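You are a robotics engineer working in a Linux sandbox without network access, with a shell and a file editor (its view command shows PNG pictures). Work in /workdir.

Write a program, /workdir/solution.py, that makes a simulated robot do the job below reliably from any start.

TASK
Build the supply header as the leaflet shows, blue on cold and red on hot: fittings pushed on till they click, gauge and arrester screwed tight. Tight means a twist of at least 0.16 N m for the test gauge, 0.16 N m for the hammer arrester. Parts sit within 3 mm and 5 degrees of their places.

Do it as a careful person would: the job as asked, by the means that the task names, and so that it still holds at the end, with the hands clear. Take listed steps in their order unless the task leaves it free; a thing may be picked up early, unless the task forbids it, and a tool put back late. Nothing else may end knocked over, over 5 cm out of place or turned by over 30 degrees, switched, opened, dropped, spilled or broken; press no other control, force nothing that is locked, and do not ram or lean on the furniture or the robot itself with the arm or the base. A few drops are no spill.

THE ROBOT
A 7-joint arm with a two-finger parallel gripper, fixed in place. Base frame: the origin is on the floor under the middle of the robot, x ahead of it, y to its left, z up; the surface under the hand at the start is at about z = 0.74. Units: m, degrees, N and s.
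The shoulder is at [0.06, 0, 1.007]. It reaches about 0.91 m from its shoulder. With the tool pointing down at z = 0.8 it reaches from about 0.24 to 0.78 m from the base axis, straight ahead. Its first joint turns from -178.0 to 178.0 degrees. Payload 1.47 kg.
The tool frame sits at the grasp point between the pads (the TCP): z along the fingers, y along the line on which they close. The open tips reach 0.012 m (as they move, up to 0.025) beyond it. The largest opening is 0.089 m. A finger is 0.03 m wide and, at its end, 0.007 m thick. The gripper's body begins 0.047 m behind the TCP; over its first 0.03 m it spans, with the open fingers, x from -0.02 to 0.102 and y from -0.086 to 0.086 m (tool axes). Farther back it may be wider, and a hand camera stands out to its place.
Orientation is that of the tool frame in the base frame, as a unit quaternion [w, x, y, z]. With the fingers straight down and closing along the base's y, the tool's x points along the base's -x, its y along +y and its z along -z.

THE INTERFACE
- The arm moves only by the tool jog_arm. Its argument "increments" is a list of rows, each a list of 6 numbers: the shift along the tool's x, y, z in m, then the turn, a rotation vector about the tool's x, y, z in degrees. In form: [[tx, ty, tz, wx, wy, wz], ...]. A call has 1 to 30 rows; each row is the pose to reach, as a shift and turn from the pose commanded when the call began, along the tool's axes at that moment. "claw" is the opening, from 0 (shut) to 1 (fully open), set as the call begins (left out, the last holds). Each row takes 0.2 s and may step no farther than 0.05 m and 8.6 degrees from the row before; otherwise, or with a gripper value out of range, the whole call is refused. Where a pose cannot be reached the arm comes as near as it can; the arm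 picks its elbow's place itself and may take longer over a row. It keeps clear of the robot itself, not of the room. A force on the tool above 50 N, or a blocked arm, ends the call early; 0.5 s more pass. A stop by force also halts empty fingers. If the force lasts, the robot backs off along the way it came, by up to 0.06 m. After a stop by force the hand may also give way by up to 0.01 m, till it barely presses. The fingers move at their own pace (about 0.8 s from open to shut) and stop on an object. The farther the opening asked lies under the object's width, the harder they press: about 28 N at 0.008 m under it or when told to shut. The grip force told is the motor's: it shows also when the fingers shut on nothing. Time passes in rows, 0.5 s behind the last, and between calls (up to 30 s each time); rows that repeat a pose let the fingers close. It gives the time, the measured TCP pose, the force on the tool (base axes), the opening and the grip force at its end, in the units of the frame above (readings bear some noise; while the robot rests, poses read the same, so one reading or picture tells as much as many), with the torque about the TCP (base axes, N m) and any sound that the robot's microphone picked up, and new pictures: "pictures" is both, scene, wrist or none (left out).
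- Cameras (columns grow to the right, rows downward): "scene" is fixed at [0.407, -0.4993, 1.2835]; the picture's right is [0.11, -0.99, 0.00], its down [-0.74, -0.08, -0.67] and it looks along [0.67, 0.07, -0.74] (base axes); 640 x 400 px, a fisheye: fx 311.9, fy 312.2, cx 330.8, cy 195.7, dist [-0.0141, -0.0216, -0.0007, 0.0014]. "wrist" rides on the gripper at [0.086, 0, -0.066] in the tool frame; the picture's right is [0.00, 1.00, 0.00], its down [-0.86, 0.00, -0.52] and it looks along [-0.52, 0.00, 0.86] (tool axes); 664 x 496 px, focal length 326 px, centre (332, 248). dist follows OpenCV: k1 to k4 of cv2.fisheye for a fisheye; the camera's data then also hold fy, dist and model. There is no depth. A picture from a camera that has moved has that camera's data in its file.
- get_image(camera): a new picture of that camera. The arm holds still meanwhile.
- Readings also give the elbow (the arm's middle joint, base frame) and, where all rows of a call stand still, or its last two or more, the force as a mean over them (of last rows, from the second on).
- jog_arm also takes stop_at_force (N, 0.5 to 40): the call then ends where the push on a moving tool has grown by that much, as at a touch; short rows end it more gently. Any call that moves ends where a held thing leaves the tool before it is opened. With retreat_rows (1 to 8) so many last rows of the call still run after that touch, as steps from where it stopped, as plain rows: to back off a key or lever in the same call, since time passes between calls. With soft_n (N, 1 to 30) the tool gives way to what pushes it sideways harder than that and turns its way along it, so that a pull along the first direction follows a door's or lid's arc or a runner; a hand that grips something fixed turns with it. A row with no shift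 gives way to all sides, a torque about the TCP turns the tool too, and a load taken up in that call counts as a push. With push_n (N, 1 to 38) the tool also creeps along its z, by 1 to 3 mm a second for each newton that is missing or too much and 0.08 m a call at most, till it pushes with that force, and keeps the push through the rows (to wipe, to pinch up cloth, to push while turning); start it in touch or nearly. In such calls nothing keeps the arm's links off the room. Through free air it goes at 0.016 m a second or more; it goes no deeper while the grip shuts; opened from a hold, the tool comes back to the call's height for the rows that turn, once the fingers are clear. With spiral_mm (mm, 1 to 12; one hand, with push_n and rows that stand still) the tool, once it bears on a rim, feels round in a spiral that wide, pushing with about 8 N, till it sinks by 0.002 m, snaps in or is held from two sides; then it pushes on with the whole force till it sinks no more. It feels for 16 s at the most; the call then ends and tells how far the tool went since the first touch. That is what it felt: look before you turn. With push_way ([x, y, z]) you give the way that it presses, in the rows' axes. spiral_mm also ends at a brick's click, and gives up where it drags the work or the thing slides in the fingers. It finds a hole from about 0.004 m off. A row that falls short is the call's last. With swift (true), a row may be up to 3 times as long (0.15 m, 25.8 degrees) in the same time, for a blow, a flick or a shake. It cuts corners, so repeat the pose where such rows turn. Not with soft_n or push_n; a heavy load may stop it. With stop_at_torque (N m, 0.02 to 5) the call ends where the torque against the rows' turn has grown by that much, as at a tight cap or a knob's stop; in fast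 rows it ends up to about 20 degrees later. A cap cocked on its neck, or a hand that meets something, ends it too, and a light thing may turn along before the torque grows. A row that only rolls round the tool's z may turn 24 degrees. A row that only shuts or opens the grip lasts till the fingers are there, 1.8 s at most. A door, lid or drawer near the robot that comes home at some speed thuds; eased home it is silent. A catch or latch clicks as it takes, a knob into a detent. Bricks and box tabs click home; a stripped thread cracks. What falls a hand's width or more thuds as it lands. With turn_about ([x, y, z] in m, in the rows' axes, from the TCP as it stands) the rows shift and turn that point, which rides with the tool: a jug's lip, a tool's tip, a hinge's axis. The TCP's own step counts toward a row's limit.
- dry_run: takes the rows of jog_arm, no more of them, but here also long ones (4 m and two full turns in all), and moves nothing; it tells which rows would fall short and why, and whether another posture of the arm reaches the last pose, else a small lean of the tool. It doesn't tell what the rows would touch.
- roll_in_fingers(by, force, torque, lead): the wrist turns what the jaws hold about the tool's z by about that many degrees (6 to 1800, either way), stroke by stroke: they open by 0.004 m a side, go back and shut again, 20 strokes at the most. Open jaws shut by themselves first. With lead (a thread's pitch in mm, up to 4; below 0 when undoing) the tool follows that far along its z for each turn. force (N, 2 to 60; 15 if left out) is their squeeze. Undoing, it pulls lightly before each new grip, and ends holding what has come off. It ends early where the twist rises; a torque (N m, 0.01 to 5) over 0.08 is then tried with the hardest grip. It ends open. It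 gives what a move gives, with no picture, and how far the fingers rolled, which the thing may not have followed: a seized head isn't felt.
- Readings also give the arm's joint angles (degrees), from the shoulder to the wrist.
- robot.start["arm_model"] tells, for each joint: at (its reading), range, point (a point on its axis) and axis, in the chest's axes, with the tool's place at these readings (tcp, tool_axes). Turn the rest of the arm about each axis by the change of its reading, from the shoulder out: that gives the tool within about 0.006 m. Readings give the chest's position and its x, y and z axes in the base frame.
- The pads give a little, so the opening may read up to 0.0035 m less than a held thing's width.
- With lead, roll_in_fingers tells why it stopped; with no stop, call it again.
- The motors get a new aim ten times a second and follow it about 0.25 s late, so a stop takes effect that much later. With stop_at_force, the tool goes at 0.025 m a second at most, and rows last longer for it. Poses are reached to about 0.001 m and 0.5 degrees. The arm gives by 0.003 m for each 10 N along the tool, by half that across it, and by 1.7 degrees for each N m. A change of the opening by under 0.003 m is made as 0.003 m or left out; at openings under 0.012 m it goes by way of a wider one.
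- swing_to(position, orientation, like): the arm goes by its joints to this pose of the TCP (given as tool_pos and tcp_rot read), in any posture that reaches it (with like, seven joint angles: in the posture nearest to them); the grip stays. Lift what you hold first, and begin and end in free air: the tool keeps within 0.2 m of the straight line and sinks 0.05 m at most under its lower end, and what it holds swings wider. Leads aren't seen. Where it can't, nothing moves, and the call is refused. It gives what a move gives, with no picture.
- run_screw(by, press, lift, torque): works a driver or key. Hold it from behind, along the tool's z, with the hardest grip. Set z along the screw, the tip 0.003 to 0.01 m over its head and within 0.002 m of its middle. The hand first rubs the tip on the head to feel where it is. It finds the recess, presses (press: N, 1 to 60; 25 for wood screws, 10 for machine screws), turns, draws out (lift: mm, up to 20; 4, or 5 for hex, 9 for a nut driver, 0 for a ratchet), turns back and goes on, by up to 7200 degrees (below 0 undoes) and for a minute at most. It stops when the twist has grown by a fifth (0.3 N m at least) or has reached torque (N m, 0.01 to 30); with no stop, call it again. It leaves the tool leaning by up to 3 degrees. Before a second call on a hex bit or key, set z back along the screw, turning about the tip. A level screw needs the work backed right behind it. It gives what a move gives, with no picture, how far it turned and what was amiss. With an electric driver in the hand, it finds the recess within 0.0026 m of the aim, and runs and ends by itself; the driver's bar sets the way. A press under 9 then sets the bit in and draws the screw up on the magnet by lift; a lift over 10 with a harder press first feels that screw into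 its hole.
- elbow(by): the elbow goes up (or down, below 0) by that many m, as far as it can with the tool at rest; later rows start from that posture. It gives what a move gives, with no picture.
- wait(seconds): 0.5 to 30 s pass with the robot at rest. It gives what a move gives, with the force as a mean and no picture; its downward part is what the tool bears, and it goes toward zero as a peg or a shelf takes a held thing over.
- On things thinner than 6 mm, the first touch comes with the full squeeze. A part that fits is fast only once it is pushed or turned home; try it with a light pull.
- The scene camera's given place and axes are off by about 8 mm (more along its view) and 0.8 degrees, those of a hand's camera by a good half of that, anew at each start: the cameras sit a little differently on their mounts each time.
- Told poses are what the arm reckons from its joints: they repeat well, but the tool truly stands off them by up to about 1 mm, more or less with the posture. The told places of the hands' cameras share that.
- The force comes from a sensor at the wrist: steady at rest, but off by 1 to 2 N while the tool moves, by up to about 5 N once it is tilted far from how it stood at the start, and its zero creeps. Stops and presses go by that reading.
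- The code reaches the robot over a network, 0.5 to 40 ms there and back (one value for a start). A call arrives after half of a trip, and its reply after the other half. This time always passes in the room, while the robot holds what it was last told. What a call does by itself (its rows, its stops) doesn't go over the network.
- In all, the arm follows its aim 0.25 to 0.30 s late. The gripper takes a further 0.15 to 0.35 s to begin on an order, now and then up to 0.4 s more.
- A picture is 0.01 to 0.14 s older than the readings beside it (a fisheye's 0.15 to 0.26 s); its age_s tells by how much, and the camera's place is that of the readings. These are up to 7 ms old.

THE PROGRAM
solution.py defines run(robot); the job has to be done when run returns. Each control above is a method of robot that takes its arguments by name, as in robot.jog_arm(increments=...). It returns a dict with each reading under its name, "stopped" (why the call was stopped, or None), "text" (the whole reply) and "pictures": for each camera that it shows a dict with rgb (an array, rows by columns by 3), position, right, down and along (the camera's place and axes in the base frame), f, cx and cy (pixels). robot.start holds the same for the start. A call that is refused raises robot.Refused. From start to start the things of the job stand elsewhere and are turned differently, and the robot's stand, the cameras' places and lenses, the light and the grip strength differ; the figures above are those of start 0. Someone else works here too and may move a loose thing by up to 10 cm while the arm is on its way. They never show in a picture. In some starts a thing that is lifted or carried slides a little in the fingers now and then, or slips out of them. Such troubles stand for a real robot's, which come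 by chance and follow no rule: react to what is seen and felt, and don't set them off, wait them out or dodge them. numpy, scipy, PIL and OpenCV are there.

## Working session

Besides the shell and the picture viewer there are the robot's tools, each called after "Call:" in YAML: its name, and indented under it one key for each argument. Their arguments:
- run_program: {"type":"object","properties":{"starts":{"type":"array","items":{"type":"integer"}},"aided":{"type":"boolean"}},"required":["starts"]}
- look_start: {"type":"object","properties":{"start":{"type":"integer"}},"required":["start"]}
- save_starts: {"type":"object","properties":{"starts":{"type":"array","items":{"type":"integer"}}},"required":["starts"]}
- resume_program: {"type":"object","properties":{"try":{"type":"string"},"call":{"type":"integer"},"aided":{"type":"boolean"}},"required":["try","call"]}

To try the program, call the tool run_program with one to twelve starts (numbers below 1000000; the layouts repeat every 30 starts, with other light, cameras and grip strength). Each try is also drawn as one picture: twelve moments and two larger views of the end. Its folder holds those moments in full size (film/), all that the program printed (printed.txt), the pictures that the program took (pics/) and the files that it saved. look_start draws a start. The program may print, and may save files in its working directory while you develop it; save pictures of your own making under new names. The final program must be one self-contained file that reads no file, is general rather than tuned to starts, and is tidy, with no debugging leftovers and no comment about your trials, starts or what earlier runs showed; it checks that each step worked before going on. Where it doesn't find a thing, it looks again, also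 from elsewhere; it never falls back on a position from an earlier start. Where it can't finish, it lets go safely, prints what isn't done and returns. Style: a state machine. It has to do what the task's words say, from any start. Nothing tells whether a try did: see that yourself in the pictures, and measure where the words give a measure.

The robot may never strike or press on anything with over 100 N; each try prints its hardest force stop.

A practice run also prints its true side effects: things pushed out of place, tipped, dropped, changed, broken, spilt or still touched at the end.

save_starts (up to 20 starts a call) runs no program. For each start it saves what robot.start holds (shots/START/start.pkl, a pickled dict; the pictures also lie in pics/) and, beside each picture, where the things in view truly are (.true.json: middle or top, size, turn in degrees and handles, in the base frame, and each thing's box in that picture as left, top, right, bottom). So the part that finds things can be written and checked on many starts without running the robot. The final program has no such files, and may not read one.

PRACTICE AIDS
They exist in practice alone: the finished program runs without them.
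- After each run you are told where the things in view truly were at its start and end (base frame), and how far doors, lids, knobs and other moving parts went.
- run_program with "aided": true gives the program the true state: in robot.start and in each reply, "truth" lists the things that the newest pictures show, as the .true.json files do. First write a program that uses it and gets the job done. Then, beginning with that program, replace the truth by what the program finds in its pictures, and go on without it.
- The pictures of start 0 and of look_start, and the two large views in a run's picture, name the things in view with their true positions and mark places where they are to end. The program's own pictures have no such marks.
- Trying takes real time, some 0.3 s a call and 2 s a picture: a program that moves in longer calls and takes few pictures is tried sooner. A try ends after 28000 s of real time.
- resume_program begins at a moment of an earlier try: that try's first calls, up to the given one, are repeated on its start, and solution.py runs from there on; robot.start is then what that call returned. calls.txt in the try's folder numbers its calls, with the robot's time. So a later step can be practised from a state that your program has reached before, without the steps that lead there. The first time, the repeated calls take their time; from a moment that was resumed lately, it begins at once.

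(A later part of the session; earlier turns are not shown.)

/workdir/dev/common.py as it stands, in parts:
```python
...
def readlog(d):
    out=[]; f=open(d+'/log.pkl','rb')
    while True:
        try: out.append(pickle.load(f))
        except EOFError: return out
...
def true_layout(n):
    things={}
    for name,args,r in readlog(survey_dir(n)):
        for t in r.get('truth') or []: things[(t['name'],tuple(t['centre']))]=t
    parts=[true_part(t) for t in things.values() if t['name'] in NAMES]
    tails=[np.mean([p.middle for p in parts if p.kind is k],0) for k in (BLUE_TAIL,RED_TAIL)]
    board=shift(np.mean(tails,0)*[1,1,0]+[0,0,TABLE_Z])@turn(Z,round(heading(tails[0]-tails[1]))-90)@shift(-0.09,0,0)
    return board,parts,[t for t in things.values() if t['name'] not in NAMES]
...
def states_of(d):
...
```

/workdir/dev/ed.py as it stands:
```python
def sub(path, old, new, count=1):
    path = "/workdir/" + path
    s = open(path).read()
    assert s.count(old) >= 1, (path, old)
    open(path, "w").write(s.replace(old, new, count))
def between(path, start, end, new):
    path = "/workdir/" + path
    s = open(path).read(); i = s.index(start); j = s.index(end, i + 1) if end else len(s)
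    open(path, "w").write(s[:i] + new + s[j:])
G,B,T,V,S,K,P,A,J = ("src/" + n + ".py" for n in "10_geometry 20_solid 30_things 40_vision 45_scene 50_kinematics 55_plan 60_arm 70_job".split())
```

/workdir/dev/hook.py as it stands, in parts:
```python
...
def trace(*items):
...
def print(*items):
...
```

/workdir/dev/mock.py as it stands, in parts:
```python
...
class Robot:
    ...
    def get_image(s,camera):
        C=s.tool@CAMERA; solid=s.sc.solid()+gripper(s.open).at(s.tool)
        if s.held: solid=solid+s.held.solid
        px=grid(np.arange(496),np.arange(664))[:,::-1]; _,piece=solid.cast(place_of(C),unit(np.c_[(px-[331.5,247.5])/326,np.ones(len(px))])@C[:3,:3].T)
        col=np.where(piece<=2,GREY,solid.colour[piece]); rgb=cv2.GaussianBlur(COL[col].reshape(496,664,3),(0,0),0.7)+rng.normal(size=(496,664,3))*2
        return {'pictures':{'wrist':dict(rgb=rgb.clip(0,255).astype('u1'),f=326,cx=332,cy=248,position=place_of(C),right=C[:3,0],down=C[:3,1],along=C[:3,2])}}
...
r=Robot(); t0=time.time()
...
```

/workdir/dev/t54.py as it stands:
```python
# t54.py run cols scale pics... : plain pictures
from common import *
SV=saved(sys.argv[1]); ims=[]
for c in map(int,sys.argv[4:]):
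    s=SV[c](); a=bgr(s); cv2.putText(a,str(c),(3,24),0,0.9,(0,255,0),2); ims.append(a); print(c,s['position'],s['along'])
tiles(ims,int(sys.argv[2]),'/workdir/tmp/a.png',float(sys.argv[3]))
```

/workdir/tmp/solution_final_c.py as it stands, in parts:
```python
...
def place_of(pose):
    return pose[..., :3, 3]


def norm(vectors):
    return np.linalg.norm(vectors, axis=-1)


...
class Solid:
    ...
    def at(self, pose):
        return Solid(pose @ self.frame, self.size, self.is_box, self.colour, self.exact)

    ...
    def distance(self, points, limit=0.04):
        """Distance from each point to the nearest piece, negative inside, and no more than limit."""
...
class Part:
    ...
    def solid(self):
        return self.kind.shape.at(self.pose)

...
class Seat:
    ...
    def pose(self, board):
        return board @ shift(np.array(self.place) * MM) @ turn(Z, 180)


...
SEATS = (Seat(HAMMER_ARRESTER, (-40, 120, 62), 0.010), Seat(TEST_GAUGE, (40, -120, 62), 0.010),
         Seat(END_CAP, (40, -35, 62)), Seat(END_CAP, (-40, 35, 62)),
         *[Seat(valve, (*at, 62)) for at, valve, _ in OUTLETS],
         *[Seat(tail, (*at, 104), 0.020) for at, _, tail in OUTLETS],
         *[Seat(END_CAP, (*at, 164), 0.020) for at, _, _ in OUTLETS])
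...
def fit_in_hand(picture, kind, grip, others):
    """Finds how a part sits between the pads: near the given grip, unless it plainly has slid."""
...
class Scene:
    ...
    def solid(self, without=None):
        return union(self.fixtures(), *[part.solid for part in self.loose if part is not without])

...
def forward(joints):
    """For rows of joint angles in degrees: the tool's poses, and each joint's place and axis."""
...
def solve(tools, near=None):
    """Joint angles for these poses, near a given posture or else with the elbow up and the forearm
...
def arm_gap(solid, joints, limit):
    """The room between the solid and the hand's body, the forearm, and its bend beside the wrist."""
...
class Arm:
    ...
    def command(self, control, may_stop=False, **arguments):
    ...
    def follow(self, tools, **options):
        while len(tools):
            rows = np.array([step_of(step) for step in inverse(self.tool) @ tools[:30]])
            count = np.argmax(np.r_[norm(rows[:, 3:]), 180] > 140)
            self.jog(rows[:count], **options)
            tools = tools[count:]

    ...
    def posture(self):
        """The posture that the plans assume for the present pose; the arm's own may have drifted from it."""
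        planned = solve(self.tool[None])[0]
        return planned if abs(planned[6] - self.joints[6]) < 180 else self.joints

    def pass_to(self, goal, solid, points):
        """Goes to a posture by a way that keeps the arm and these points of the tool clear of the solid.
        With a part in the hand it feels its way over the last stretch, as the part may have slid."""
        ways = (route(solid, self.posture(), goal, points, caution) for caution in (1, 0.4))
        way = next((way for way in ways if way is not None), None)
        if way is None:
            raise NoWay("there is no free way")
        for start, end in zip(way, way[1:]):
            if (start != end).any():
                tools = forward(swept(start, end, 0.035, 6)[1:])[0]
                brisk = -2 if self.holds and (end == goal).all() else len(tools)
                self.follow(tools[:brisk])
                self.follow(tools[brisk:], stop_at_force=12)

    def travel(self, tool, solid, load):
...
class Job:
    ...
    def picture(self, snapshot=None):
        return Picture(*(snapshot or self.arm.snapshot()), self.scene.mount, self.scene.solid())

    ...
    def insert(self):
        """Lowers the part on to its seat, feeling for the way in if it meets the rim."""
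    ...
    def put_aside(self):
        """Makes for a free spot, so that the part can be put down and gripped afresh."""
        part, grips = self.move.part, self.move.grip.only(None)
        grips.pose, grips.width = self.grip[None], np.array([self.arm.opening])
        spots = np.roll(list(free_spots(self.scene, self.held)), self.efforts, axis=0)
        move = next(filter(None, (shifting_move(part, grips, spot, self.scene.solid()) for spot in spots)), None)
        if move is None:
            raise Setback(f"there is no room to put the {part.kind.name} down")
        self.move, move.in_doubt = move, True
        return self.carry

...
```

```bash
cd /workdir/dev; export OMP_NUM_THREADS=1 OPENBLAS_NUM_THREADS=1; sed -n 520,565p ../runs/039_start120/calls.txt | awk '{printf "%s:%s:%s ", $1,$2,substr($4,1,4)}'; echo;  sed -n 226,246p ../runs/039_start125/calls.txt | awk '{printf "%s:%s:%s ", $1,$2,substr($4,1,4)}'; echo; sed -n 355,378p ../runs/039_start125/calls.txt | awk '{printf "%s:%s:%s ", $1,$2,substr($4,1,4)}'; echo; python t54.py 039_start120 3 0.7 570 585 609 613 643 654; cp ../tmp/a.png ../tmp/b.png; python t54.py 039_start125 3 0.7 251 264 280 386 400 415
```

```text
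520:1058.8:jog_ 521:1059.5:jog_ 522:1059.5:get_ 523:1060.7:jog_ 524:1061.4:jog_ 525:1063.3:jog_ 526:1066.0:jog_ 527:1067.1:jog_ 528:1068.3:jog_ 529:1069.2:jog_ 530:1073.7:jog_ 531:1078.3:swin 532:1080.6:jog_ 533:1082.1:jog_ 534:1082.9:jog_ 535:1083.6:jog_ 536:1083.6:get_ 537:1085.1:jog_ 538:1089.2:jog_ 539:1090.0:jog_ 540:1090.7:jog_ 541:1092.6:jog_ 542:1094.0:jog_ 543:1099.3:jog_ 544:1101.9:jog_ 545:1102.8:jog_ 546:1105.6:jog_ 547:1108.1:wait 548:1109.3:jog_ 549:1110.5:jog_ 550:1115.7:jog_ 551:1117.1:jog_ 552:1119.7:wait 553:1121.8:jog_ 554:1123.9:jog_ 555:1125.5:swin 556:1127.5:jog_ 557:1128.2:jog_ 558:1129.0:jog_ 559:1129.0:get_ 560:1132.5:jog_ 561:1133.2:jog_ 562:1134.0:jog_ 563:1134.0:get_ 564:1137.6:jog_ 565:1138.3:jog_ 
226:540.7:jog_ 227:541.4:jog_ 228:542.1:jog_ 229:542.1:get_ 230:543.2:jog_ 231:543.9:jog_ 232:546.0:jog_ 233:549.9:jog_ 234:552.0:jog_ 235:554.5:jog_ 236:556.0:jog_ 237:558.5:wait 238:559.9:jog_ 239:560.9:jog_ 240:562.6:jog_ 241:565.2:jog_ 242:566.0:jog_ 243:566.7:jog_ 244:566.7:get_ 245:567.7:jog_ 246:568.5:jog_ 
355:745.5:jog_ 356:748.9:jog_ 357:749.6:jog_ 358:750.3:jog_ 359:750.3:get_ 360:751.4:jog_ 361:752.2:jog_ 362:754.1:jog_ 363:756.9:jog_ 364:758.1:jog_ 365:759.2:jog_ 366:761.7:wait 367:763.8:jog_ 368:767.5:jog_ 369:770.1:swin 370:772.5:jog_ 371:773.2:jog_ 372:773.9:jog_ 373:773.9:get_ 374:777.5:jog_ 375:778.2:jog_ 376:778.9:jog_ 377:779.0:get_ 378:782.8:jog_ 
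570 [0.3838, 0.4017, 0.9142] [0.2077, -0.4318, -0.8777]
585 [0.3757, 0.4555, 0.9157] [0.1346, -0.4998, -0.8556]
609 [0.3137, -0.0041, 1.0318] [0.319, -0.5657, -0.7604]
613 [0.4866, -0.0725, 1.0717] [-0.2914, -0.3273, -0.8989]
643 [0.5396, -0.2643, 0.9246] [-0.4103, 0.3141, -0.8562]
654 [0.4733, -0.2125, 0.883] [-0.4618, 0.2399, -0.8539]
251 [0.4872, 0.2708, 0.9077] [-0.1211, -0.5061, -0.8539]
264 [0.6552, 0.175, 0.9463] [-0.5206, -0.0015, -0.8538]
280 [0.4485, 0.1814, 0.866] [-0.3594, -0.3751, -0.8545]
386 [0.2511, 0.517, 0.9081] [0.4479, -0.2575, -0.8562]
400 [0.357, 0.462, 0.9137] [-0.4583, 0.1572, -0.8749]
415 [0.1505, 0.4152, 1.0365] [0.5999, 0.1792, -0.7798]
```

View /workdir/tmp/b.png

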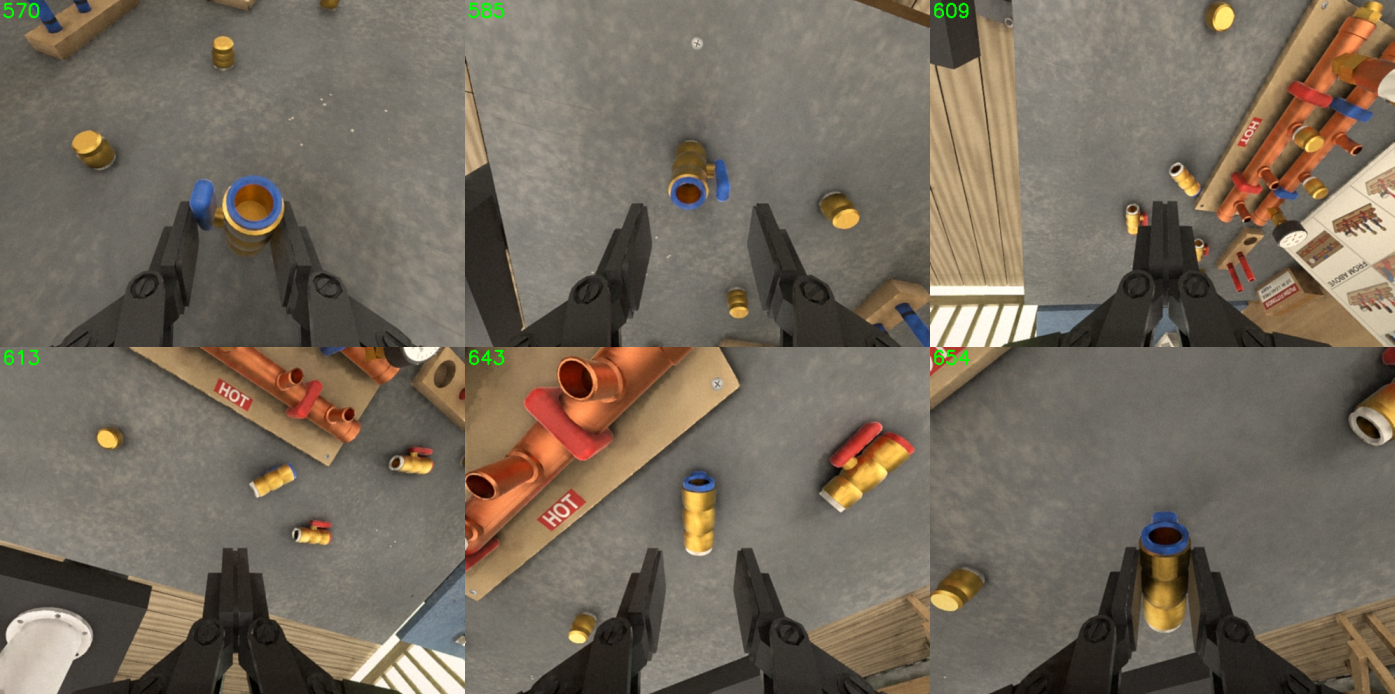

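View /workdir/tmp/a.png

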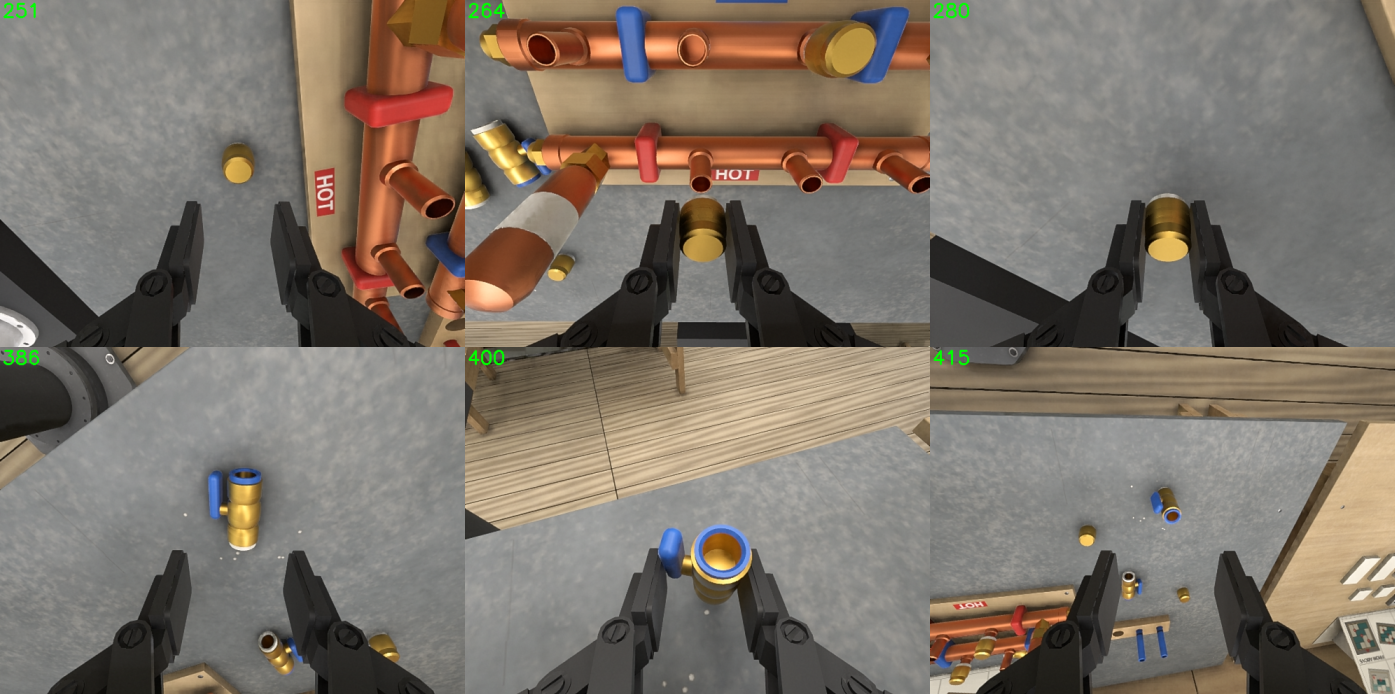

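```bash
cd /workdir
cat > solution.py <<'EOF'
def run(robot):
    print(robot.start["text"])
    for camera in ("scene", "wrist"):
        reply = robot.get_image(camera=camera)
    print([str(t)[:170] for t in reply.get("truth", []) if "blue shut" in str(t)])
EOF
```

```text
(no output)
```

Call:
resume_program:
  try: "039_start125"
  call: 365
  aided: true

```text
start 125: the program ran to its end; ended at 759 s after 2 calls; force stops 0; side effects: none; picture: runs/042_start125/film.png
truly, at the start (base frame, m): blue shut-off valve middle [0.53, 0.426, 0.751], turned 88.0 degrees; blue pipe tail middle [0.7, 0.49, 0.785], turned -90.0 degrees; brass end cap middle [0.848, 0.353, 0.754], turned 32.0 degrees; blue shut-off valve middle [0.559, 0.353, 0.751], turned -74.0 degrees; blue pipe tail middle [0.7, 0.44, 0.785], turned -90.0 degrees; brass end cap middle [0.469, 0.187, 0.754], turned -180.0 degrees; brass end cap middle [0.58, 0.538, 0.754], turned 93.0 degrees; test gauge middle [0.471, 0.552, 0.764], turned 96.0 degrees; red shut-off valve middle [0.721, 0.17, 0.751], turned 163.0 degrees; red pipe tail middle [0.7, -0.21, 0.785], turned -90.0 degrees; brass end cap middle [0.541, -0.051, 0.754], turned 9.0 degrees; red shut-off valve middle [0.862, -0.183, 0.751], turned 102.0 degrees; red pipe tail middle [0.7, -0.16, 0.785], turned -90.0 degrees; brass end cap middle [0.703, -0.333, 0.754], turned 152.0 degrees; brass end cap middle [0.543, -0.127, 0.754], turned 135.0 degrees; hammer arrester middle [0.44, 0.096, 0.754], turned 84.0 degrees
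truly, at the end (base frame, m): brass end cap middle [0.391, 0.359, 0.754], turned -37.0 degrees; blue shut-off valve middle [0.325, 0.474, 0.771], turned -30.0 degrees; brass end cap middle [0.57, 0.175, 0.816], turned 141.0 degrees; test gauge middle [0.65, 0.02, 0.826], turned 69.0 degrees; red shut-off valve middle [0.721, 0.17, 0.751], turned 163.0 degrees; red pipe tail middle [0.7, -0.21, 0.785], turned -90.0 degrees; brass end cap middle [0.65, 0.105, 0.816], turned 50.0 degrees; red shut-off valve middle [0.862, -0.183, 0.751], turned 102.0 degrees; red pipe tail middle [0.7, -0.16, 0.785], turned -90.0 degrees; brass end cap middle [0.703, -0.333, 0.754], turned 152.0 degrees; brass end cap middle [0.543, -0.127, 0.754], turned 135.0 degrees; hammer arrester middle [0.57, 0.26, 0.853], turned -121.0 degrees
t: 759.2
tool_pos: [0.3996, 0.4479, 0.8147]
tcp_rot: [-0.49, 0.144, 0.856, 0.081]
wrist_force: [-0.2, 0.5, -1.1]
ft_torque: [0.01, 0.16, 0.06]
opening: 0.0529
grasp_force: 0.1
joint angles: [5.9, 70.0, 51.1, 69.0, 3.6, 86.6, -117.4]
elbow: [0.3411, 0.0699, 1.076]
joints allow a turn about the tool's z of: [310.0, -80.0]
the forearm leant on something, up to 6 N
chest position: [0.0, -0.0, 1.0067]
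chest axes: [[1.0, 0.0, 0.0], [0.0, 1.0, -0.0001], [0.0, 0.0001, 1.0]]
["{'name': 'blue shut-off valve', 'centre': [0.325, 0.474, 0.771], 'size': [0.026, 0.04, 0.062], 'yaw': -30.0, 'tilt': 0, 'foot_top_z': [0.74, 0.802]}"]
```

Call:
resume_program:
  try: "039_start120"
  call: 546
  aided: true

```text
start 120: the program ran to its end; ended at 1106 s after 2 calls; force stops 0; side effects: mf valve blue1 is still touched; picture: runs/043_start120/film.png
truly, at the start (base frame, m): blue shut-off valve middle [0.736, -0.012, 0.751], turned 30.0 degrees; blue pipe tail middle [0.7, 0.24, 0.785], turned -90.0 degrees; brass end cap middle [0.42, 0.005, 0.754], turned -61.0 degrees; blue shut-off valve middle [0.677, 0.35, 0.751], turned -73.0 degrees; blue pipe tail middle [0.7, 0.19, 0.785], turned -90.0 degrees; brass end cap middle [0.499, 0.188, 0.754], turned -77.0 degrees; brass end cap middle [0.538, 0.355, 0.754], turned 24.0 degrees; test gauge middle [0.722, -0.093, 0.764], turned -108.0 degrees; red shut-off valve middle [0.744, -0.211, 0.751], turned -104.0 degrees; red pipe tail middle [0.7, -0.46, 0.785], turned -90.0 degrees; brass end cap middle [0.413, -0.105, 0.754], turned -75.0 degrees; red shut-off valve middle [0.594, -0.412, 0.751], turned 21.0 degrees; red pipe tail middle [0.7, -0.41, 0.785], turned -90.0 degrees; brass end cap middle [0.648, -0.524, 0.754], turned 95.0 degrees; brass end cap middle [0.747, -0.294, 0.754], turned 60.0 degrees; hammer arrester middle [0.411, -0.504, 0.754], turned 40.0 degrees
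truly, at the end (base frame, m): blue shut-off valve middle [0.643, 0.005, 0.833], turned -90.0 degrees; blue pipe tail middle [0.7, 0.24, 0.785], turned -90.0 degrees; brass end cap middle [0.42, 0.005, 0.754], turned -61.0 degrees; blue shut-off valve middle [0.646, -0.066, 0.854], turned -89.0 degrees; blue pipe tail middle [0.7, 0.19, 0.785], turned -90.0 degrees; brass end cap middle [0.499, 0.188, 0.754], turned -77.0 degrees; brass end cap middle [0.538, 0.355, 0.754], turned 24.0 degrees; test gauge middle [0.65, -0.23, 0.826], turned -110.0 degrees; red shut-off valve middle [0.418, -0.328, 0.751], turned 17.0 degrees; red pipe tail middle [0.7, -0.46, 0.785], turned -90.0 degrees; brass end cap middle [0.57, -0.075, 0.816], turned -68.0 degrees; red shut-off valve middle [0.594, -0.412, 0.751], turned 21.0 degrees; red pipe tail middle [0.7, -0.41, 0.785], turned -90.0 degrees; brass end cap middle [0.648, -0.524, 0.754], turned 95.0 degrees; brass end cap middle [0.65, -0.145, 0.816], turned 19.0 degrees; hammer arrester middle [0.57, 0.01, 0.853], turned 158.0 degrees
t: 1105.6
tool_pos: [0.6442, -0.0705, 0.901]
tcp_rot: [-0.001, 0.708, -0.706, -0.001]
wrist_force: [0.2, -0.2, 0.5]
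ft_torque: [0.06, 0.14, 0.01]
opening: 0.04
grasp_force: 28.0
joint angles: [25.4, 32.2, -40.8, 92.4, 23.0, 64.0, 68.6]
elbow: [0.246, 0.0499, 1.234]
joints allow a turn about the tool's z of: [120.0, -260.0]
chest position: [-0.0002, -0.0002, 1.007]
chest axes: [[1.0, 0.0, 0.0], [0.0, 1.0, 0.0], [0.0, 0.0, 1.0]]
stopped in row 2: the force on the tool changed by as much as was asked; the commanded pose now lies on the row's line, as far along as the tool got
["{'name': 'blue shut-off valve', 'centre': [0.643, 0.005, 0.833], 'size': [0.026, 0.04, 0.062], 'yaw': -90.0, 'tilt': 0, 'foot_top_z': [0.802, 0.864]}", "{'name': 'blue shut-off valve', 'centre': [0.646, -0.066, 0.854], 'size': [0.026, 0.04, 0.062], 'yaw': -89.0, 'tilt': 10, 'foot_top_z': [0.821, 0.888]}"]
```

```bash
cd /workdir; cp tmp/solution_final_c.py solution.py; python - <<'EOF'
import cv2,glob,numpy as np
rows=[]
for d in ('042_start125','043_start120'):
    fs=sorted(glob.glob(f'/workdir/runs/{d}/pics/*.png'))
    ims=[cv2.imread(f) for f in fs]
    rows.append(np.hstack([cv2.resize(i,(int(i.shape[1]*440/i.shape[0]),440)) for i in ims[-2:]]))
cv2.imwrite('/workdir/tmp/a.png',np.vstack(rows))
EOF
sed -n 1,74p src/50_kinematics.py
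```

```text
# ---------------------------------------------------------------- the arm's reach and bulk

SHOULDER = np.array([0.06, 0, 1.007])
LINKS = MM * np.array([[0, 0, 0], [0, 0, 293], [52.5, 0, 0], [-77.5, 0, 342.5], [0, 0, 0], [-76, 0, 97], [0, 0, 150]])
LOWEST = np.array([-135, -80, -60, 30, -110, -60, -160])
HIGHEST = np.array([135, 110, 60, 160, 110, 150, 160])
DOWNWARD = turn(X, 180)

# The hand and its camera, with the room that they pass through in backing off from a grip.
HAND = union(box((-22, 22), (-52, 52), (-80, -47), DARK), box((-40, 40), (-56, 56), (-150, -80), DARK),
             box((-66, -40), (-24, 24), (-220, -80), DARK), box((62, 106), (-25, 25), (-170, -47), DARK),
             box((40, 100), (-15, 15), (-230, -100), DARK), rod(-290, -150, 46, DARK))
HAND_POINTS = np.concatenate([HAND.skin(0.025)[0], *[
    carry(frame, size * grid(*[np.linspace(-1, 1, 2 + int(half / 0.007)) for half in size[:2]], [1]))
    for frame, size in zip(HAND.frame[:4], HAND.size)]])
FINGER_POINTS = MM * np.concatenate([grid((-15, -7.5, 0, 7.5, 15), (0, 7), (0, -8)),
                                     grid((-15, -5, 5, 15), (0, 10), (-16, -26, -36)),
                                     grid((-15, -5, 5, 15), (2, 18), (-44,)),
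                                     grid((-16, -5, 5, 16), (16, 28, 41), (-52,)),
                                     grid((-16, 0, 16), (41,), (-64, -76, -90, -110, -130))])


def finger_points(opening):
    one = FINGER_POINTS + [0, opening / 2, tip_reach(opening)]
    return np.concatenate([one, one * [1, -1, 1]])


def forward(joints):
    """For rows of joint angles in degrees: the tool's poses, and each joint's place and axis."""
    axes, place = np.tile(np.eye(3), (len(joints), 1, 1)), np.tile(SHOULDER, (len(joints), 1))
    places, pivots = [], []
    for i, (link, angle) in enumerate(zip(LINKS, np.radians(joints).T[..., None])):
        a, b, pivot = (2, 0, 1) if i % 2 else (0, 1, 2)
        places.append(place)
        pivots.append(axes[..., pivot].copy())
        axes[..., a], axes[..., b] = (np.cos(angle) * axes[..., a] + np.sin(angle) * axes[..., b],
                                      np.cos(angle) * axes[..., b] - np.sin(angle) * axes[..., a])
        place = place + axes @ link
    tools = shift(place)
    tools[:, :3, :3] = axes * [-1, -1, 1]
    return tools, np.stack(places, 1), np.stack(pivots, 1)


def solve(tools, near=None):
    """Joint angles for these poses, near a given posture or else with the elbow up and the forearm
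    little rolled; NaN if there are none."""
    if near is None:
        joints = np.tile([0.0, 25, 0, 90, 0, 55, 0], (len(tools), 1))
        joints[:, 0] = heading(place_of(tools) - 0.2 * tools[:, :3, 2] - SHOULDER)
        left = np.swapaxes(forward(joints)[0], 1, 2)[:, :3, :3] @ tools[:, :3, :3]
        joints[:, 6] = np.degrees(np.arctan2(left[:, 1, 0] - left[:, 0, 1], left[:, 0, 0] + left[:, 1, 1]))
    else:
        joints = np.tile(near, (len(tools), 1))
    first = joints.copy()
    for pull in [1e-3] * 9 + [0] * 6:
        at, places, pivots = forward(joints)
        twist = np.cross(at[:, :3, :3], tools[:, :3, :3], axis=1).sum(2) / 2
        miss = np.c_[place_of(tools) - place_of(at), 0.2 * twist]
        slopes = np.concatenate([np.cross(pivots, place_of(at)[:, None] - places), 0.2 * pivots], 2)
        easing = pull * np.array([0, 0, 1, 0, 0.3, 0, 0])
        step = np.linalg.solve(slopes @ np.swapaxes(slopes, 1, 2) + np.diag(easing + 2e-5),
                               slopes @ miss[..., None] - (easing * np.radians(joints - first))[..., None])[..., 0]
        joints = joints + np.degrees(step / np.maximum(1, abs(step).max(1, keepdims=True) / 0.4))
        joints[:, 3] = np.maximum(joints[:, 3], LOWEST[3])
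    joints[:, 6] = wrapped(joints[:, 6])
    beyond = (joints < LOWEST) | (joints > HIGHEST) if near is None else abs(joints - near) > 70
    joints[(norm(miss) > 0.5 * MM) | beyond.any(1)] = np.nan
    return joints


def strain(joints):
    """How awkward a posture is: the arm nearly stretched, or the wrist twisted far."""
    return (np.maximum(55 - joints[:, 3], 0) / 25 + abs(joints[:, 4]) / 200
            + abs(joints[:, 6]) / 1500 + np.maximum(abs(joints[:, 6]) - 125, 0) / 100)
```

View /workdir/tmp/a.png

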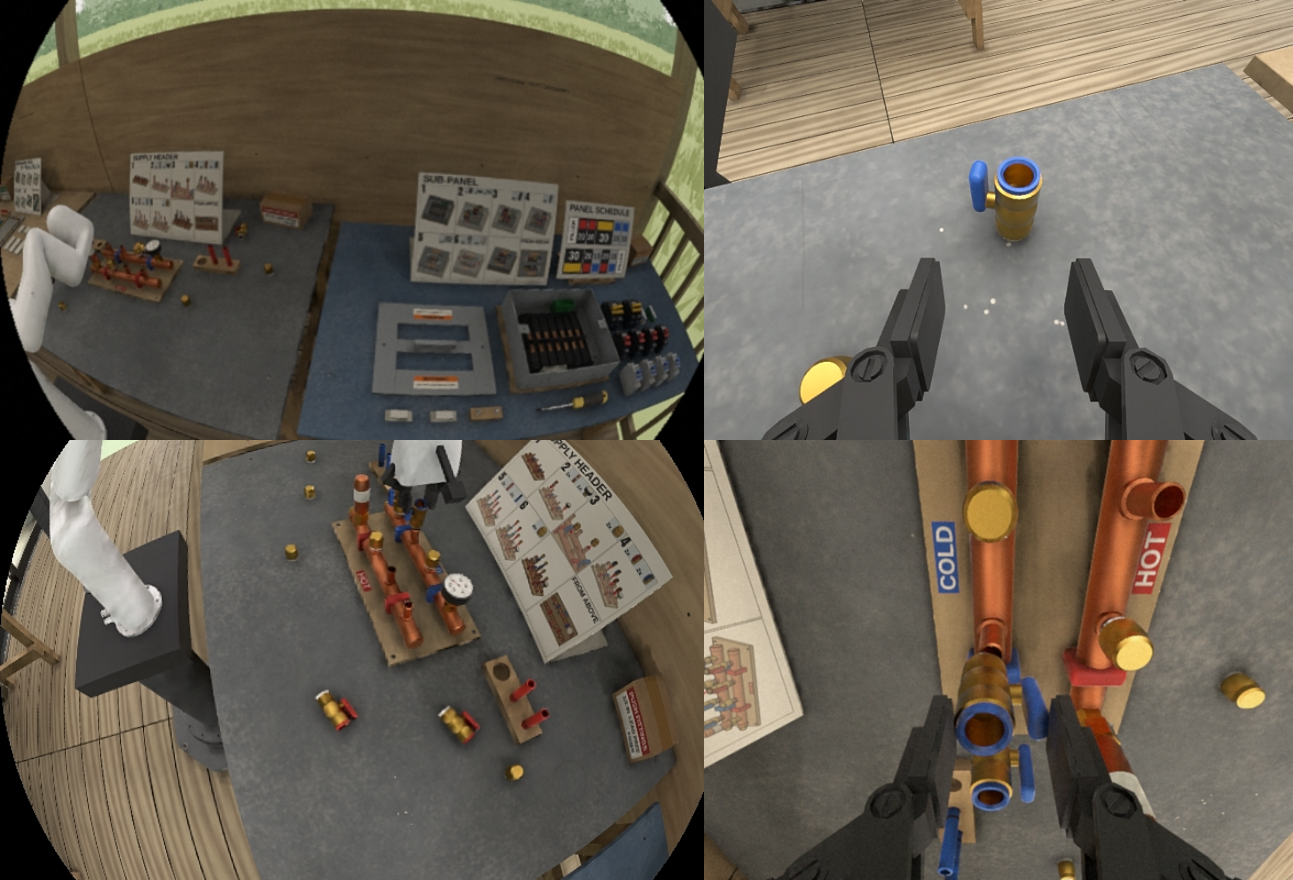

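```bash
cd /workdir; cat > solution.py <<'EOF'
def run(robot):
    print(robot.start["text"])
    if "leant" in robot.start["text"]:
        for by in (0.03, 0.2, 0.2):
            reply = robot.elbow(by=by)
            print(by, reply["text"])
    for camera in ("scene", "wrist"):
        reply = robot.get_image(camera=camera)
    print([str(t)[:170] for t in reply.get("truth", []) if "blue shut" in str(t)])
EOF
```

```text
(no output)
```

Call:
resume_program:
  try: "039_start125"
  call: 365

```text
start 125: the program ran to its end; ended at 762 s after 5 calls; force stops 0; side effects: none; picture: runs/044_start125/film.png
truly, at the start (base frame, m): blue shut-off valve middle [0.53, 0.426, 0.751], turned 88.0 degrees; blue pipe tail middle [0.7, 0.49, 0.785], turned -90.0 degrees; brass end cap middle [0.848, 0.353, 0.754], turned 32.0 degrees; blue shut-off valve middle [0.559, 0.353, 0.751], turned -74.0 degrees; blue pipe tail middle [0.7, 0.44, 0.785], turned -90.0 degrees; brass end cap middle [0.469, 0.187, 0.754], turned -180.0 degrees; brass end cap middle [0.58, 0.538, 0.754], turned 93.0 degrees; test gauge middle [0.471, 0.552, 0.764], turned 96.0 degrees; red shut-off valve middle [0.721, 0.17, 0.751], turned 163.0 degrees; red pipe tail middle [0.7, -0.21, 0.785], turned -90.0 degrees; brass end cap middle [0.541, -0.051, 0.754], turned 9.0 degrees; red shut-off valve middle [0.862, -0.183, 0.751], turned 102.0 degrees; red pipe tail middle [0.7, -0.16, 0.785], turned -90.0 degrees; brass end cap middle [0.703, -0.333, 0.754], turned 152.0 degrees; brass end cap middle [0.543, -0.127, 0.754], turned 135.0 degrees; hammer arrester middle [0.44, 0.096, 0.754], turned 84.0 degrees
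truly, at the end (base frame, m): blue shut-off valve middle [0.53, 0.426, 0.751], turned 88.0 degrees; blue pipe tail middle [0.7, 0.49, 0.785], turned -90.0 degrees; brass end cap middle [0.391, 0.359, 0.754], turned -37.0 degrees; blue shut-off valve middle [0.325, 0.474, 0.771], turned -30.0 degrees; blue pipe tail middle [0.7, 0.44, 0.785], turned -90.0 degrees; brass end cap middle [0.57, 0.175, 0.816], turned 141.0 degrees; brass end cap middle [0.58, 0.538, 0.754], turned 93.0 degrees; test gauge middle [0.65, 0.02, 0.826], turned 69.0 degrees; red shut-off valve middle [0.721, 0.17, 0.751], turned 163.0 degrees; red pipe tail middle [0.7, -0.21, 0.785], turned -90.0 degrees; brass end cap middle [0.65, 0.105, 0.816], turned 50.0 degrees; red shut-off valve middle [0.862, -0.183, 0.751], turned 102.0 degrees; red pipe tail middle [0.7, -0.16, 0.785], turned -90.0 degrees; brass end cap middle [0.703, -0.333, 0.754], turned 152.0 degrees; brass end cap middle [0.543, -0.127, 0.754], turned 135.0 degrees; hammer arrester middle [0.57, 0.26, 0.853], turned -121.0 degrees
t: 759.2
tool_pos: [0.3996, 0.4479, 0.8147]
tcp_rot: [-0.49, 0.144, 0.856, 0.081]
wrist_force: [-0.2, 0.5, -1.1]
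ft_torque: [0.01, 0.16, 0.06]
opening: 0.0529
grasp_force: 0.1
joint angles: [5.9, 70.0, 51.1, 69.0, 3.6, 86.6, -117.4]
elbow: [0.3411, 0.0699, 1.076]
joints allow a turn about the tool's z of: [310.0, -80.0]
the forearm leant on something, up to 6 N
chest position: [0.0, -0.0, 1.0067]
chest axes: [[1.0, 0.0, 0.0], [0.0, 1.0, -0.0001], [0.0, 0.0001, 1.0]]
0.03 t: 760.3
tool_pos: [0.4005, 0.448, 0.8154]
tcp_rot: [-0.489, 0.143, 0.857, 0.081]
wrist_force: [-0.1, -0.1, -0.9]
ft_torque: [0.04, 0.14, -0.02]
opening: 0.0529
grasp_force: 0.1
joint angles: [15.1, 62.5, 33.1, 68.3, 19.7, 88.9, -126.2]
elbow: [0.3229, 0.1009, 1.103]
chest position: [0.0, -0.0001, 1.0067]
chest axes: [[1.0, 0.0, 0.0], [0.0, 1.0, 0.0], [0.0, 0.0, 1.0]]
0.2 t: 761.2
tool_pos: [0.4003, 0.4481, 0.8154]
tcp_rot: [-0.489, 0.143, 0.857, 0.081]
wrist_force: [0.1, 0.0, -1.1]
ft_torque: [0.04, 0.17, 0.0]
opening: 0.0529
grasp_force: 0.2
joint angles: [19.6, 60.4, 25.2, 67.9, 26.0, 90.7, -129.5]
elbow: [0.315, 0.1141, 1.11]
out of reach, approached as far as the arm can: row 1
chest position: [0.0, -0.0001, 1.0067]
chest axes: [[1.0, 0.0, 0.0], [0.0, 1.0, 0.0], [0.0, 0.0, 1.0]]
0.2 t: 762.2
tool_pos: [0.4008, 0.448, 0.8157]
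tcp_rot: [-0.489, 0.143, 0.857, 0.081]
wrist_force: [0.4, 0.0, -0.9]
ft_torque: [0.03, 0.16, 0.03]
opening: 0.0529
grasp_force: 0.1
joint angles: [25.9, 58.6, 14.3, 67.1, 34.0, 93.6, -133.4]
elbow: [0.3031, 0.1332, 1.116]
out of reach, approached as far as the arm can: row 1
chest position: [0.0, -0.0001, 1.0067]
chest axes: [[1.0, 0.0, 0.0], [0.0, 1.0, 0.0], [0.0, 0.0, 1.0]]
[]
```

Call:
resume_program:
  try: "039_start120"
  call: 551
  aided: true

```text
start 120: the program ran to its end; ended at 1117 s after 2 calls; force stops 0; side effects: mf valve blue1 is still touched; picture: runs/045_start120/film.png
truly, at the start (base frame, m): blue shut-off valve middle [0.736, -0.012, 0.751], turned 30.0 degrees; blue pipe tail middle [0.7, 0.24, 0.785], turned -90.0 degrees; brass end cap middle [0.42, 0.005, 0.754], turned -61.0 degrees; blue shut-off valve middle [0.677, 0.35, 0.751], turned -73.0 degrees; blue pipe tail middle [0.7, 0.19, 0.785], turned -90.0 degrees; brass end cap middle [0.499, 0.188, 0.754], turned -77.0 degrees; brass end cap middle [0.538, 0.355, 0.754], turned 24.0 degrees; test gauge middle [0.722, -0.093, 0.764], turned -108.0 degrees; red shut-off valve middle [0.744, -0.211, 0.751], turned -104.0 degrees; red pipe tail middle [0.7, -0.46, 0.785], turned -90.0 degrees; brass end cap middle [0.413, -0.105, 0.754], turned -75.0 degrees; red shut-off valve middle [0.594, -0.412, 0.751], turned 21.0 degrees; red pipe tail middle [0.7, -0.41, 0.785], turned -90.0 degrees; brass end cap middle [0.648, -0.524, 0.754], turned 95.0 degrees; brass end cap middle [0.747, -0.294, 0.754], turned 60.0 degrees; hammer arrester middle [0.411, -0.504, 0.754], turned 40.0 degrees
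truly, at the end (base frame, m): blue shut-off valve middle [0.643, 0.005, 0.833], turned -90.0 degrees; blue pipe tail middle [0.7, 0.24, 0.785], turned -90.0 degrees; blue shut-off valve middle [0.414, -0.173, 0.772], turned 63.0 degrees; blue pipe tail middle [0.7, 0.19, 0.785], turned -90.0 degrees; brass end cap middle [0.538, 0.355, 0.754], turned 24.0 degrees; test gauge middle [0.65, -0.23, 0.826], turned -110.0 degrees; red shut-off valve middle [0.418, -0.328, 0.751], turned 17.0 degrees; red pipe tail middle [0.7, -0.46, 0.785], turned -90.0 degrees; brass end cap middle [0.57, -0.075, 0.816], turned -68.0 degrees; red shut-off valve middle [0.594, -0.412, 0.751], turned 21.0 degrees; red pipe tail middle [0.7, -0.41, 0.785], turned -90.0 degrees; brass end cap middle [0.648, -0.524, 0.754], turned 95.0 degrees; brass end cap middle [0.65, -0.145, 0.816], turned 19.0 degrees; hammer arrester middle [0.57, 0.01, 0.853], turned 158.0 degrees
t: 1116.8
tool_pos: [0.4166, -0.1703, 0.819]
tcp_rot: [-0.001, 0.855, 0.519, 0.001]
wrist_force: [1.0, -0.5, 0.6]
ft_torque: [0.07, 0.11, 0.01]
opening: 0.04
grasp_force: 28.0
joint angles: [8.3, 1.0, -33.8, 143.6, 1.2, 35.5, -88.9]
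elbow: [0.112, -0.0221, 1.299]
joints allow a turn about the tool's z of: [260.0, -80.0]
chest position: [-0.0002, -0.0002, 1.007]
chest axes: [[1.0, 0.0, 0.0], [0.0, 1.0, 0.0], [0.0, 0.0, 1.0]]
["{'name': 'blue shut-off valve', 'centre': [0.643, 0.005, 0.833], 'size': [0.026, 0.04, 0.062], 'yaw': -90.0, 'tilt': 0, 'foot_top_z': [0.802, 0.864]}", "{'name': 'blue shut-off valve', 'centre': [0.414, -0.173, 0.772], 'size': [0.026, 0.04, 0.062], 'yaw': 63.0, 'tilt': 10, 'foot_top_z': [0.739, 0.806]}"]
```

```bash
cd /workdir; cp tmp/solution_final_c.py solution.py; cd dev; export OMP_NUM_THREADS=1 OPENBLAS_NUM_THREADS=1; grep -n 'def \|^class ' common.py; grep -l states.pkl *.py | head -3; sed -n '/^def states/,/^def /p;/^def readstates/,/^def /p;/^class _Un/,/^def /p' common.py
```

```text
9:def loadp(f): return pickle.load(open(f,'rb'))['pictures']['wrist']
10:def tiles(ims,cols,out,scale=1):
16:def lying(c,yaw,L,r,lever=0):
19:def pic(p,mount=np.eye(4),around=None,opening=0.0887):
22:def overlay(P,solid,camera=None):
27:def classes(P): return PAL[P.chances.argmax(0)]
28:def readlog(d):
33:def decode(reply):
35:def shots_of(d):
44:def survey_dir(n): return f'/workdir/runs/{12+n//10:03d}_start{n}'
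46:def true_part(t):
50:def true_layout(n):
58:def load_scene(n):
60:def topview(solid,centre,size=0.3,px=300,label=''):
67:def tool_of(r):
69:def pics_of(d):
77:def state_at(d,call):
80:        def persistent_load(self,name): return [k for k in KINDS if k.name==name][0]
81:        def find_class(self,mod,name): return getattr(S,name) if hasattr(S,name) and not mod.startswith('numpy') else super().find_class(mod,name)
88:def bgr(shot): return np.ascontiguousarray(np.asarray(shot['rgb'])[...,::-1].astype('u1'))
89:def edgeview(p,solid,others,reach=3,zoom=3,pad=12,size=None):
99:def states_of(d):
101:        def persistent_load(self,name): return [k for k in KINDS if k.name==name][0]
102:        def find_class(self,mod,name): return getattr(S,name) if hasattr(S,name) and not mod.startswith('numpy') else super().find_class(mod,name)
108:def snaps_of(d,L=None):
116:def picture_at(sn,sc): return Picture(sn[0](),sn[1],sn[2],sc.mount,sc.solid())
117:def saved(d):
common.py
hook.py
def states_of(d):
    class U(pickle.Unpickler):
        def persistent_load(self,name): return [k for k in KINDS if k.name==name][0]
        def find_class(self,mod,name): return getattr(S,name) if hasattr(S,name) and not mod.startswith('numpy') else super().find_class(mod,name)
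    f=open(d+'/states.pkl','rb'); out={}
    while True:
        try: c,st=U(f).load()
        except EOFError: return out
        out[c]=types.SimpleNamespace(**st)
def snaps_of(d,L=None):
```

```bash
cd /workdir/dev; export OMP_NUM_THREADS=1 OPENBLAS_NUM_THREADS=1; cat > t55.py <<'EOF'
# real against planned posture: room of the forearm
from common import *
def fore(solid,joints):
    tools,places,pivots=forward(joints)
    forearm = places[:, 4:5] + np.linspace(0, 1, 7)[:, None] * (places[:, 3:4] - places[:, 4:5])
    bend = places[:, 4:5] - 0.06 * pivots[:, 5:6] - np.linspace(0, 0.1, 4)[:, None] * pivots[:, 4:5]
    return np.min([solid.distance(p,0.1+r).min(1)-r for p,r in ((forearm,0.06),(bend,0.042))],0)
for d in sorted(glob.glob('/workdir/runs/'+sys.argv[1])):
    L=readlog(d); ST=states_of(d); keys=np.array(sorted(ST)); ids=[i for i,(n,a,r) in enumerate(L) if isinstance(r,dict) and 'joint angles' in r and i>45]
    J=np.array([L[i][2]['joint angles'] for i in ids]); T=forward(J)[0]; Pl=solve(T); ok=np.isfinite(Pl[:,0]); Pl[~ok]=J[~ok]
    g=np.zeros((2,len(ids))); which=np.searchsorted(keys,ids,'right')-1
    for k in set(which):
        m=which==k; s=ST[keys[k]].scene.solid(); g[0,m]=fore(s,J[m]); g[1,m]=fore(s,Pl[m])
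    dr=abs(J[:,2]-Pl[:,2]); o=np.argsort(g[0])
    print(d[-12:],'drift pct50/90/99',np.percentile(dr,[50,90,99]).round(),'nearest',[(ids[i],round(g[0,i]*1000),round(g[1,i]*1000),round(J[i,2]),round(Pl[i,2])) for i in o[[0,3,8]]])
EOF
python t55.py '038_*'
python - <<'EOF'
import sys; sys.path.insert(0,'/workdir/dev')
from common import *
board=true_layout(5)[0]; arr=SEATS[0].kind.shape.at(SEATS[0].pose(board))
J=np.array([[5.9, 70.0, 51.1, 69.0, 3.6, 86.6, -117.4],[15.1, 62.5, 33.1, 68.3, 19.7, 88.9, -126.2],[25.9, 58.6, 14.3, 67.1, 34.0, 93.6, -133.4]])
P=solve(forward(J)[0]); print(P.round()); print(arm_gap(arr,J,0.1),arm_gap(arr,P,0.1))
EOF
```

```text
038_start114 drift pct50/90/99 [ 7. 21. 31.] nearest [(234, 30, 31, -3, 7), (237, 32, 33, -3, 7), (238, 53, 52, -4, 7)]
038_start201 drift pct50/90/99 [ 8. 23. 39.] nearest [(134, 50, 50, 8, -2), (135, 50, 51, 8, -2), (264, 63, 70, 19, 4)]
038_start204 drift pct50/90/99 [ 8. 21. 38.] nearest [(963, 26, 27, -12, -14), (161, 27, 26, 14, 7), (831, 52, 48, 11, 1)]
038_start219 drift pct50/90/99 [ 7. 25. 45.] nearest [(236, 43, 43, 2, -1), (238, 44, 44, 3, -1), (592, 70, 93, -50, -7)]
038_start223 drift pct50/90/99 [ 9. 27. 55.] nearest [(947, 25, 31, 15, 1), (946, 27, 33, 15, 1), (979, 49, 46, 16, 0)]
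038_start236 drift pct50/90/99 [ 5. 26. 42.] nearest [(725, 18, 19, 4, 0), (290, 51, 52, -4, -5), (723, 85, 86, 4, 0)]
038_start258 drift pct50/90/99 [11. 26. 46.] nearest [(276, 77, 77, 2, 0), (277, 78, 78, 3, 0), (165, 93, 93, -3, -1)]
038_start273 drift pct50/90/99 [ 6. 21. 35.] nearest [(353, 41, 40, 10, 1), (193, 47, 47, -2, 0), (337, 58, 59, 8, 5)]
038_start277 drift pct50/90/99 [ 9. 25. 36.] nearest [(324, 16, 19, 16, 7), (326, 18, 21, 16, 6), (327, 40, 41, 16, 6)]
038_start283 drift pct50/90/99 [10. 24. 41.] nearest [(703, 25, 32, 16, 1), (704, 27, 34, 16, 1), (707, 49, 54, 17, 1)]
[[  30.   58.    8.   67.   38.   95. -135.]
 [  30.   58.    8.   67.   39.   95. -135.]
 [  30.   58.    8.   67.   38.   95. -135.]]
[-0.0152 -0.0035  0.0078] [0.01   0.0103 0.0109]
```

```bash
cd /workdir/dev; export OMP_NUM_THREADS=1 OPENBLAS_NUM_THREADS=1; python - <<'EOF'
from ed import *
sub(A,'''    def pass_to(self, goal, solid, points):
''','''    def lift_elbow(self):
        """Brings the elbow back to the height that the plans assume, if it has sunk."""
        for _ in range(3):
            planned, present = forward(np.array([self.posture(), self.joints]))[1][:, 3, 2]
            if planned - present < 0.012:
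                return
            self.command(self.robot.elbow, may_stop=True, by=float(planned - present))
            trace("elbow", planned - present, self.joints[2])

    def pass_to(self, goal, solid, points):
''')
sub(A,'''                brisk = -2 if self.holds and (end == goal).all() else len(tools)
                self.follow(tools[:brisk])
                self.follow(tools[brisk:], stop_at_force=12)
''','''                wary = self.holds & (end == goal).all() & (norm(place_of(tools - tools[-1])) < 0.05)
                self.follow(tools[:len(tools) - wary.sum()])
                self.lift_elbow()
                self.follow(tools[len(tools) - wary.sum():], stop_at_force=12)
''')
sub(J,'''        grips.pose, grips.width = self.grip[None], np.array([self.arm.opening])
''','''        self.grip = fit_in_hand(self.picture(), part.kind, self.grip, self.scene.solid())
        grips.pose, grips.width = self.grip[None], np.array([self.arm.opening])
''')
EOF
python - <<'EOF'
import sys; sys.path.insert(0,'/workdir/dev')
from common import *
for d in sorted(glob.glob('/workdir/runs/038_*')):
    L=readlog(d); R=[r for n,a,r in L[2:] if isinstance(r,dict) and 'joint angles' in r]
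    J=np.array([r['joint angles'] for r in R]); Pl=solve(forward(J)[0]); ok=np.isfinite(Pl[:,0]); Pl[~ok]=J[~ok]
    low=forward(Pl)[1][:,3,2]-forward(J)[1][:,3,2]; told=np.array([r['elbow'][2] for r in R])
    print(d[-8:],len(J),(low>0.012).sum(),(np.diff((low>0.012)*1)==1).sum(),low.max().round(3),abs(told-forward(J)[1][:,3,2]).max().round(4))
EOF
grep -n 'def \|elbow' mock.py | head -40
```

```text
start114 832 15 2 0.025 0.0009
start201 929 28 3 0.16 0.0008
start204 974 24 3 0.038 0.0008
start219 822 25 3 0.051 0.0008
start223 1074 42 6 0.037 0.0009
start236 779 15 2 0.025 0.0009
start258 790 14 2 0.055 0.0009
start273 764 0 0 0.01 0.0008
start277 789 26 3 0.025 0.0009
start283 874 21 2 0.031 0.0009
6:def log(*a): print(*[v.round(3).tolist() if isinstance(v,np.ndarray) else round(v,3) if isinstance(v,float) else v for v in a],file=LOG,flush=True)
15:    def __init__(s):
18:    def reply(s,stopped=None,**k):
21:    def seat_under(s,p):
26:    def gap(s):
36:    def scatter(s,p,far):
43:    def release(s,fell=False):
52:    def claw(s,o):
63:    def jog_arm(s,increments,claw=None,stop_at_force=None,push_n=None,**k):
85:    def roll_in_fingers(s,by,lead,torque=None):
91:    def wait(s,seconds): return s.reply()
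92:    def swing_to(s,position,orientation,like):
94:    def get_image(s,camera):
101:def roll(s,by,lead,torque=None): return _roll(s,by,lead,torque) if s.held else s.reply(**{'fingers rolled':1800})
```

```bash
cd /workdir/dev; export OMP_NUM_THREADS=1 OPENBLAS_NUM_THREADS=1; python - <<'EOF'
import sys; sys.path.insert(0,'/workdir/dev')
from common import *
L=readlog('/workdir/runs/038_start201'); ids=[i for i,(n,a,r) in enumerate(L) if i>1 and isinstance(r,dict) and 'joint angles' in r]
J=np.array([L[i][2]['joint angles'] for i in ids]); Pl=solve(forward(J)[0]); ok=np.isfinite(Pl[:,0]); Pl[~ok]=J[~ok]
low=forward(Pl)[1][:,3,2]-forward(J)[1][:,3,2]
for k in np.flatnonzero(low>0.04): print(ids[k],L[ids[k]][0],len(L[ids[k]][1].get('increments',[])),L[ids[k]][2]['opening'],low[k].round(3),J[k].round(),Pl[k].round())
EOF
cd ..; diff -r src tmp/src_final_c; cmp solution.py tmp/solution_final_c.py
```

```text
113 roll_in_fingers 0 0.0423 0.16 [ 84.  74. -92.  95.  74.  90. 176.] [  27.   25.   -0.  101.   -0.   54. -145.]
diff -r src/60_arm.py tmp/src_final_c/60_arm.py
111,119d110
<     def lift_elbow(self):
<         """Brings the elbow back to the height that the plans assume, if it has sunk."""
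<         for _ in range(3):
<             planned, present = forward(np.array([self.posture(), self.joints]))[1][:, 3, 2]
<             if planned - present < 0.012:
<                 return
<             self.command(self.robot.elbow, may_stop=True, by=float(planned - present))
<             trace("elbow", planned - present, self.joints[2])
< 
130,133c121,123
<                 wary = self.holds & (end == goal).all() & (norm(place_of(tools - tools[-1])) < 0.05)
<                 self.follow(tools[:len(tools) - wary.sum()])
<                 self.lift_elbow()
<                 self.follow(tools[len(tools) - wary.sum():], stop_at_force=12)
---
>                 brisk = -2 if self.holds and (end == goal).all() else len(tools)
>                 self.follow(tools[:brisk])
>                 self.follow(tools[brisk:], stop_at_force=12)
diff -r src/70_job.py tmp/src_final_c/70_job.py
390d389
<         self.grip = fit_in_hand(self.picture(), part.kind, self.grip, self.scene.solid())
```

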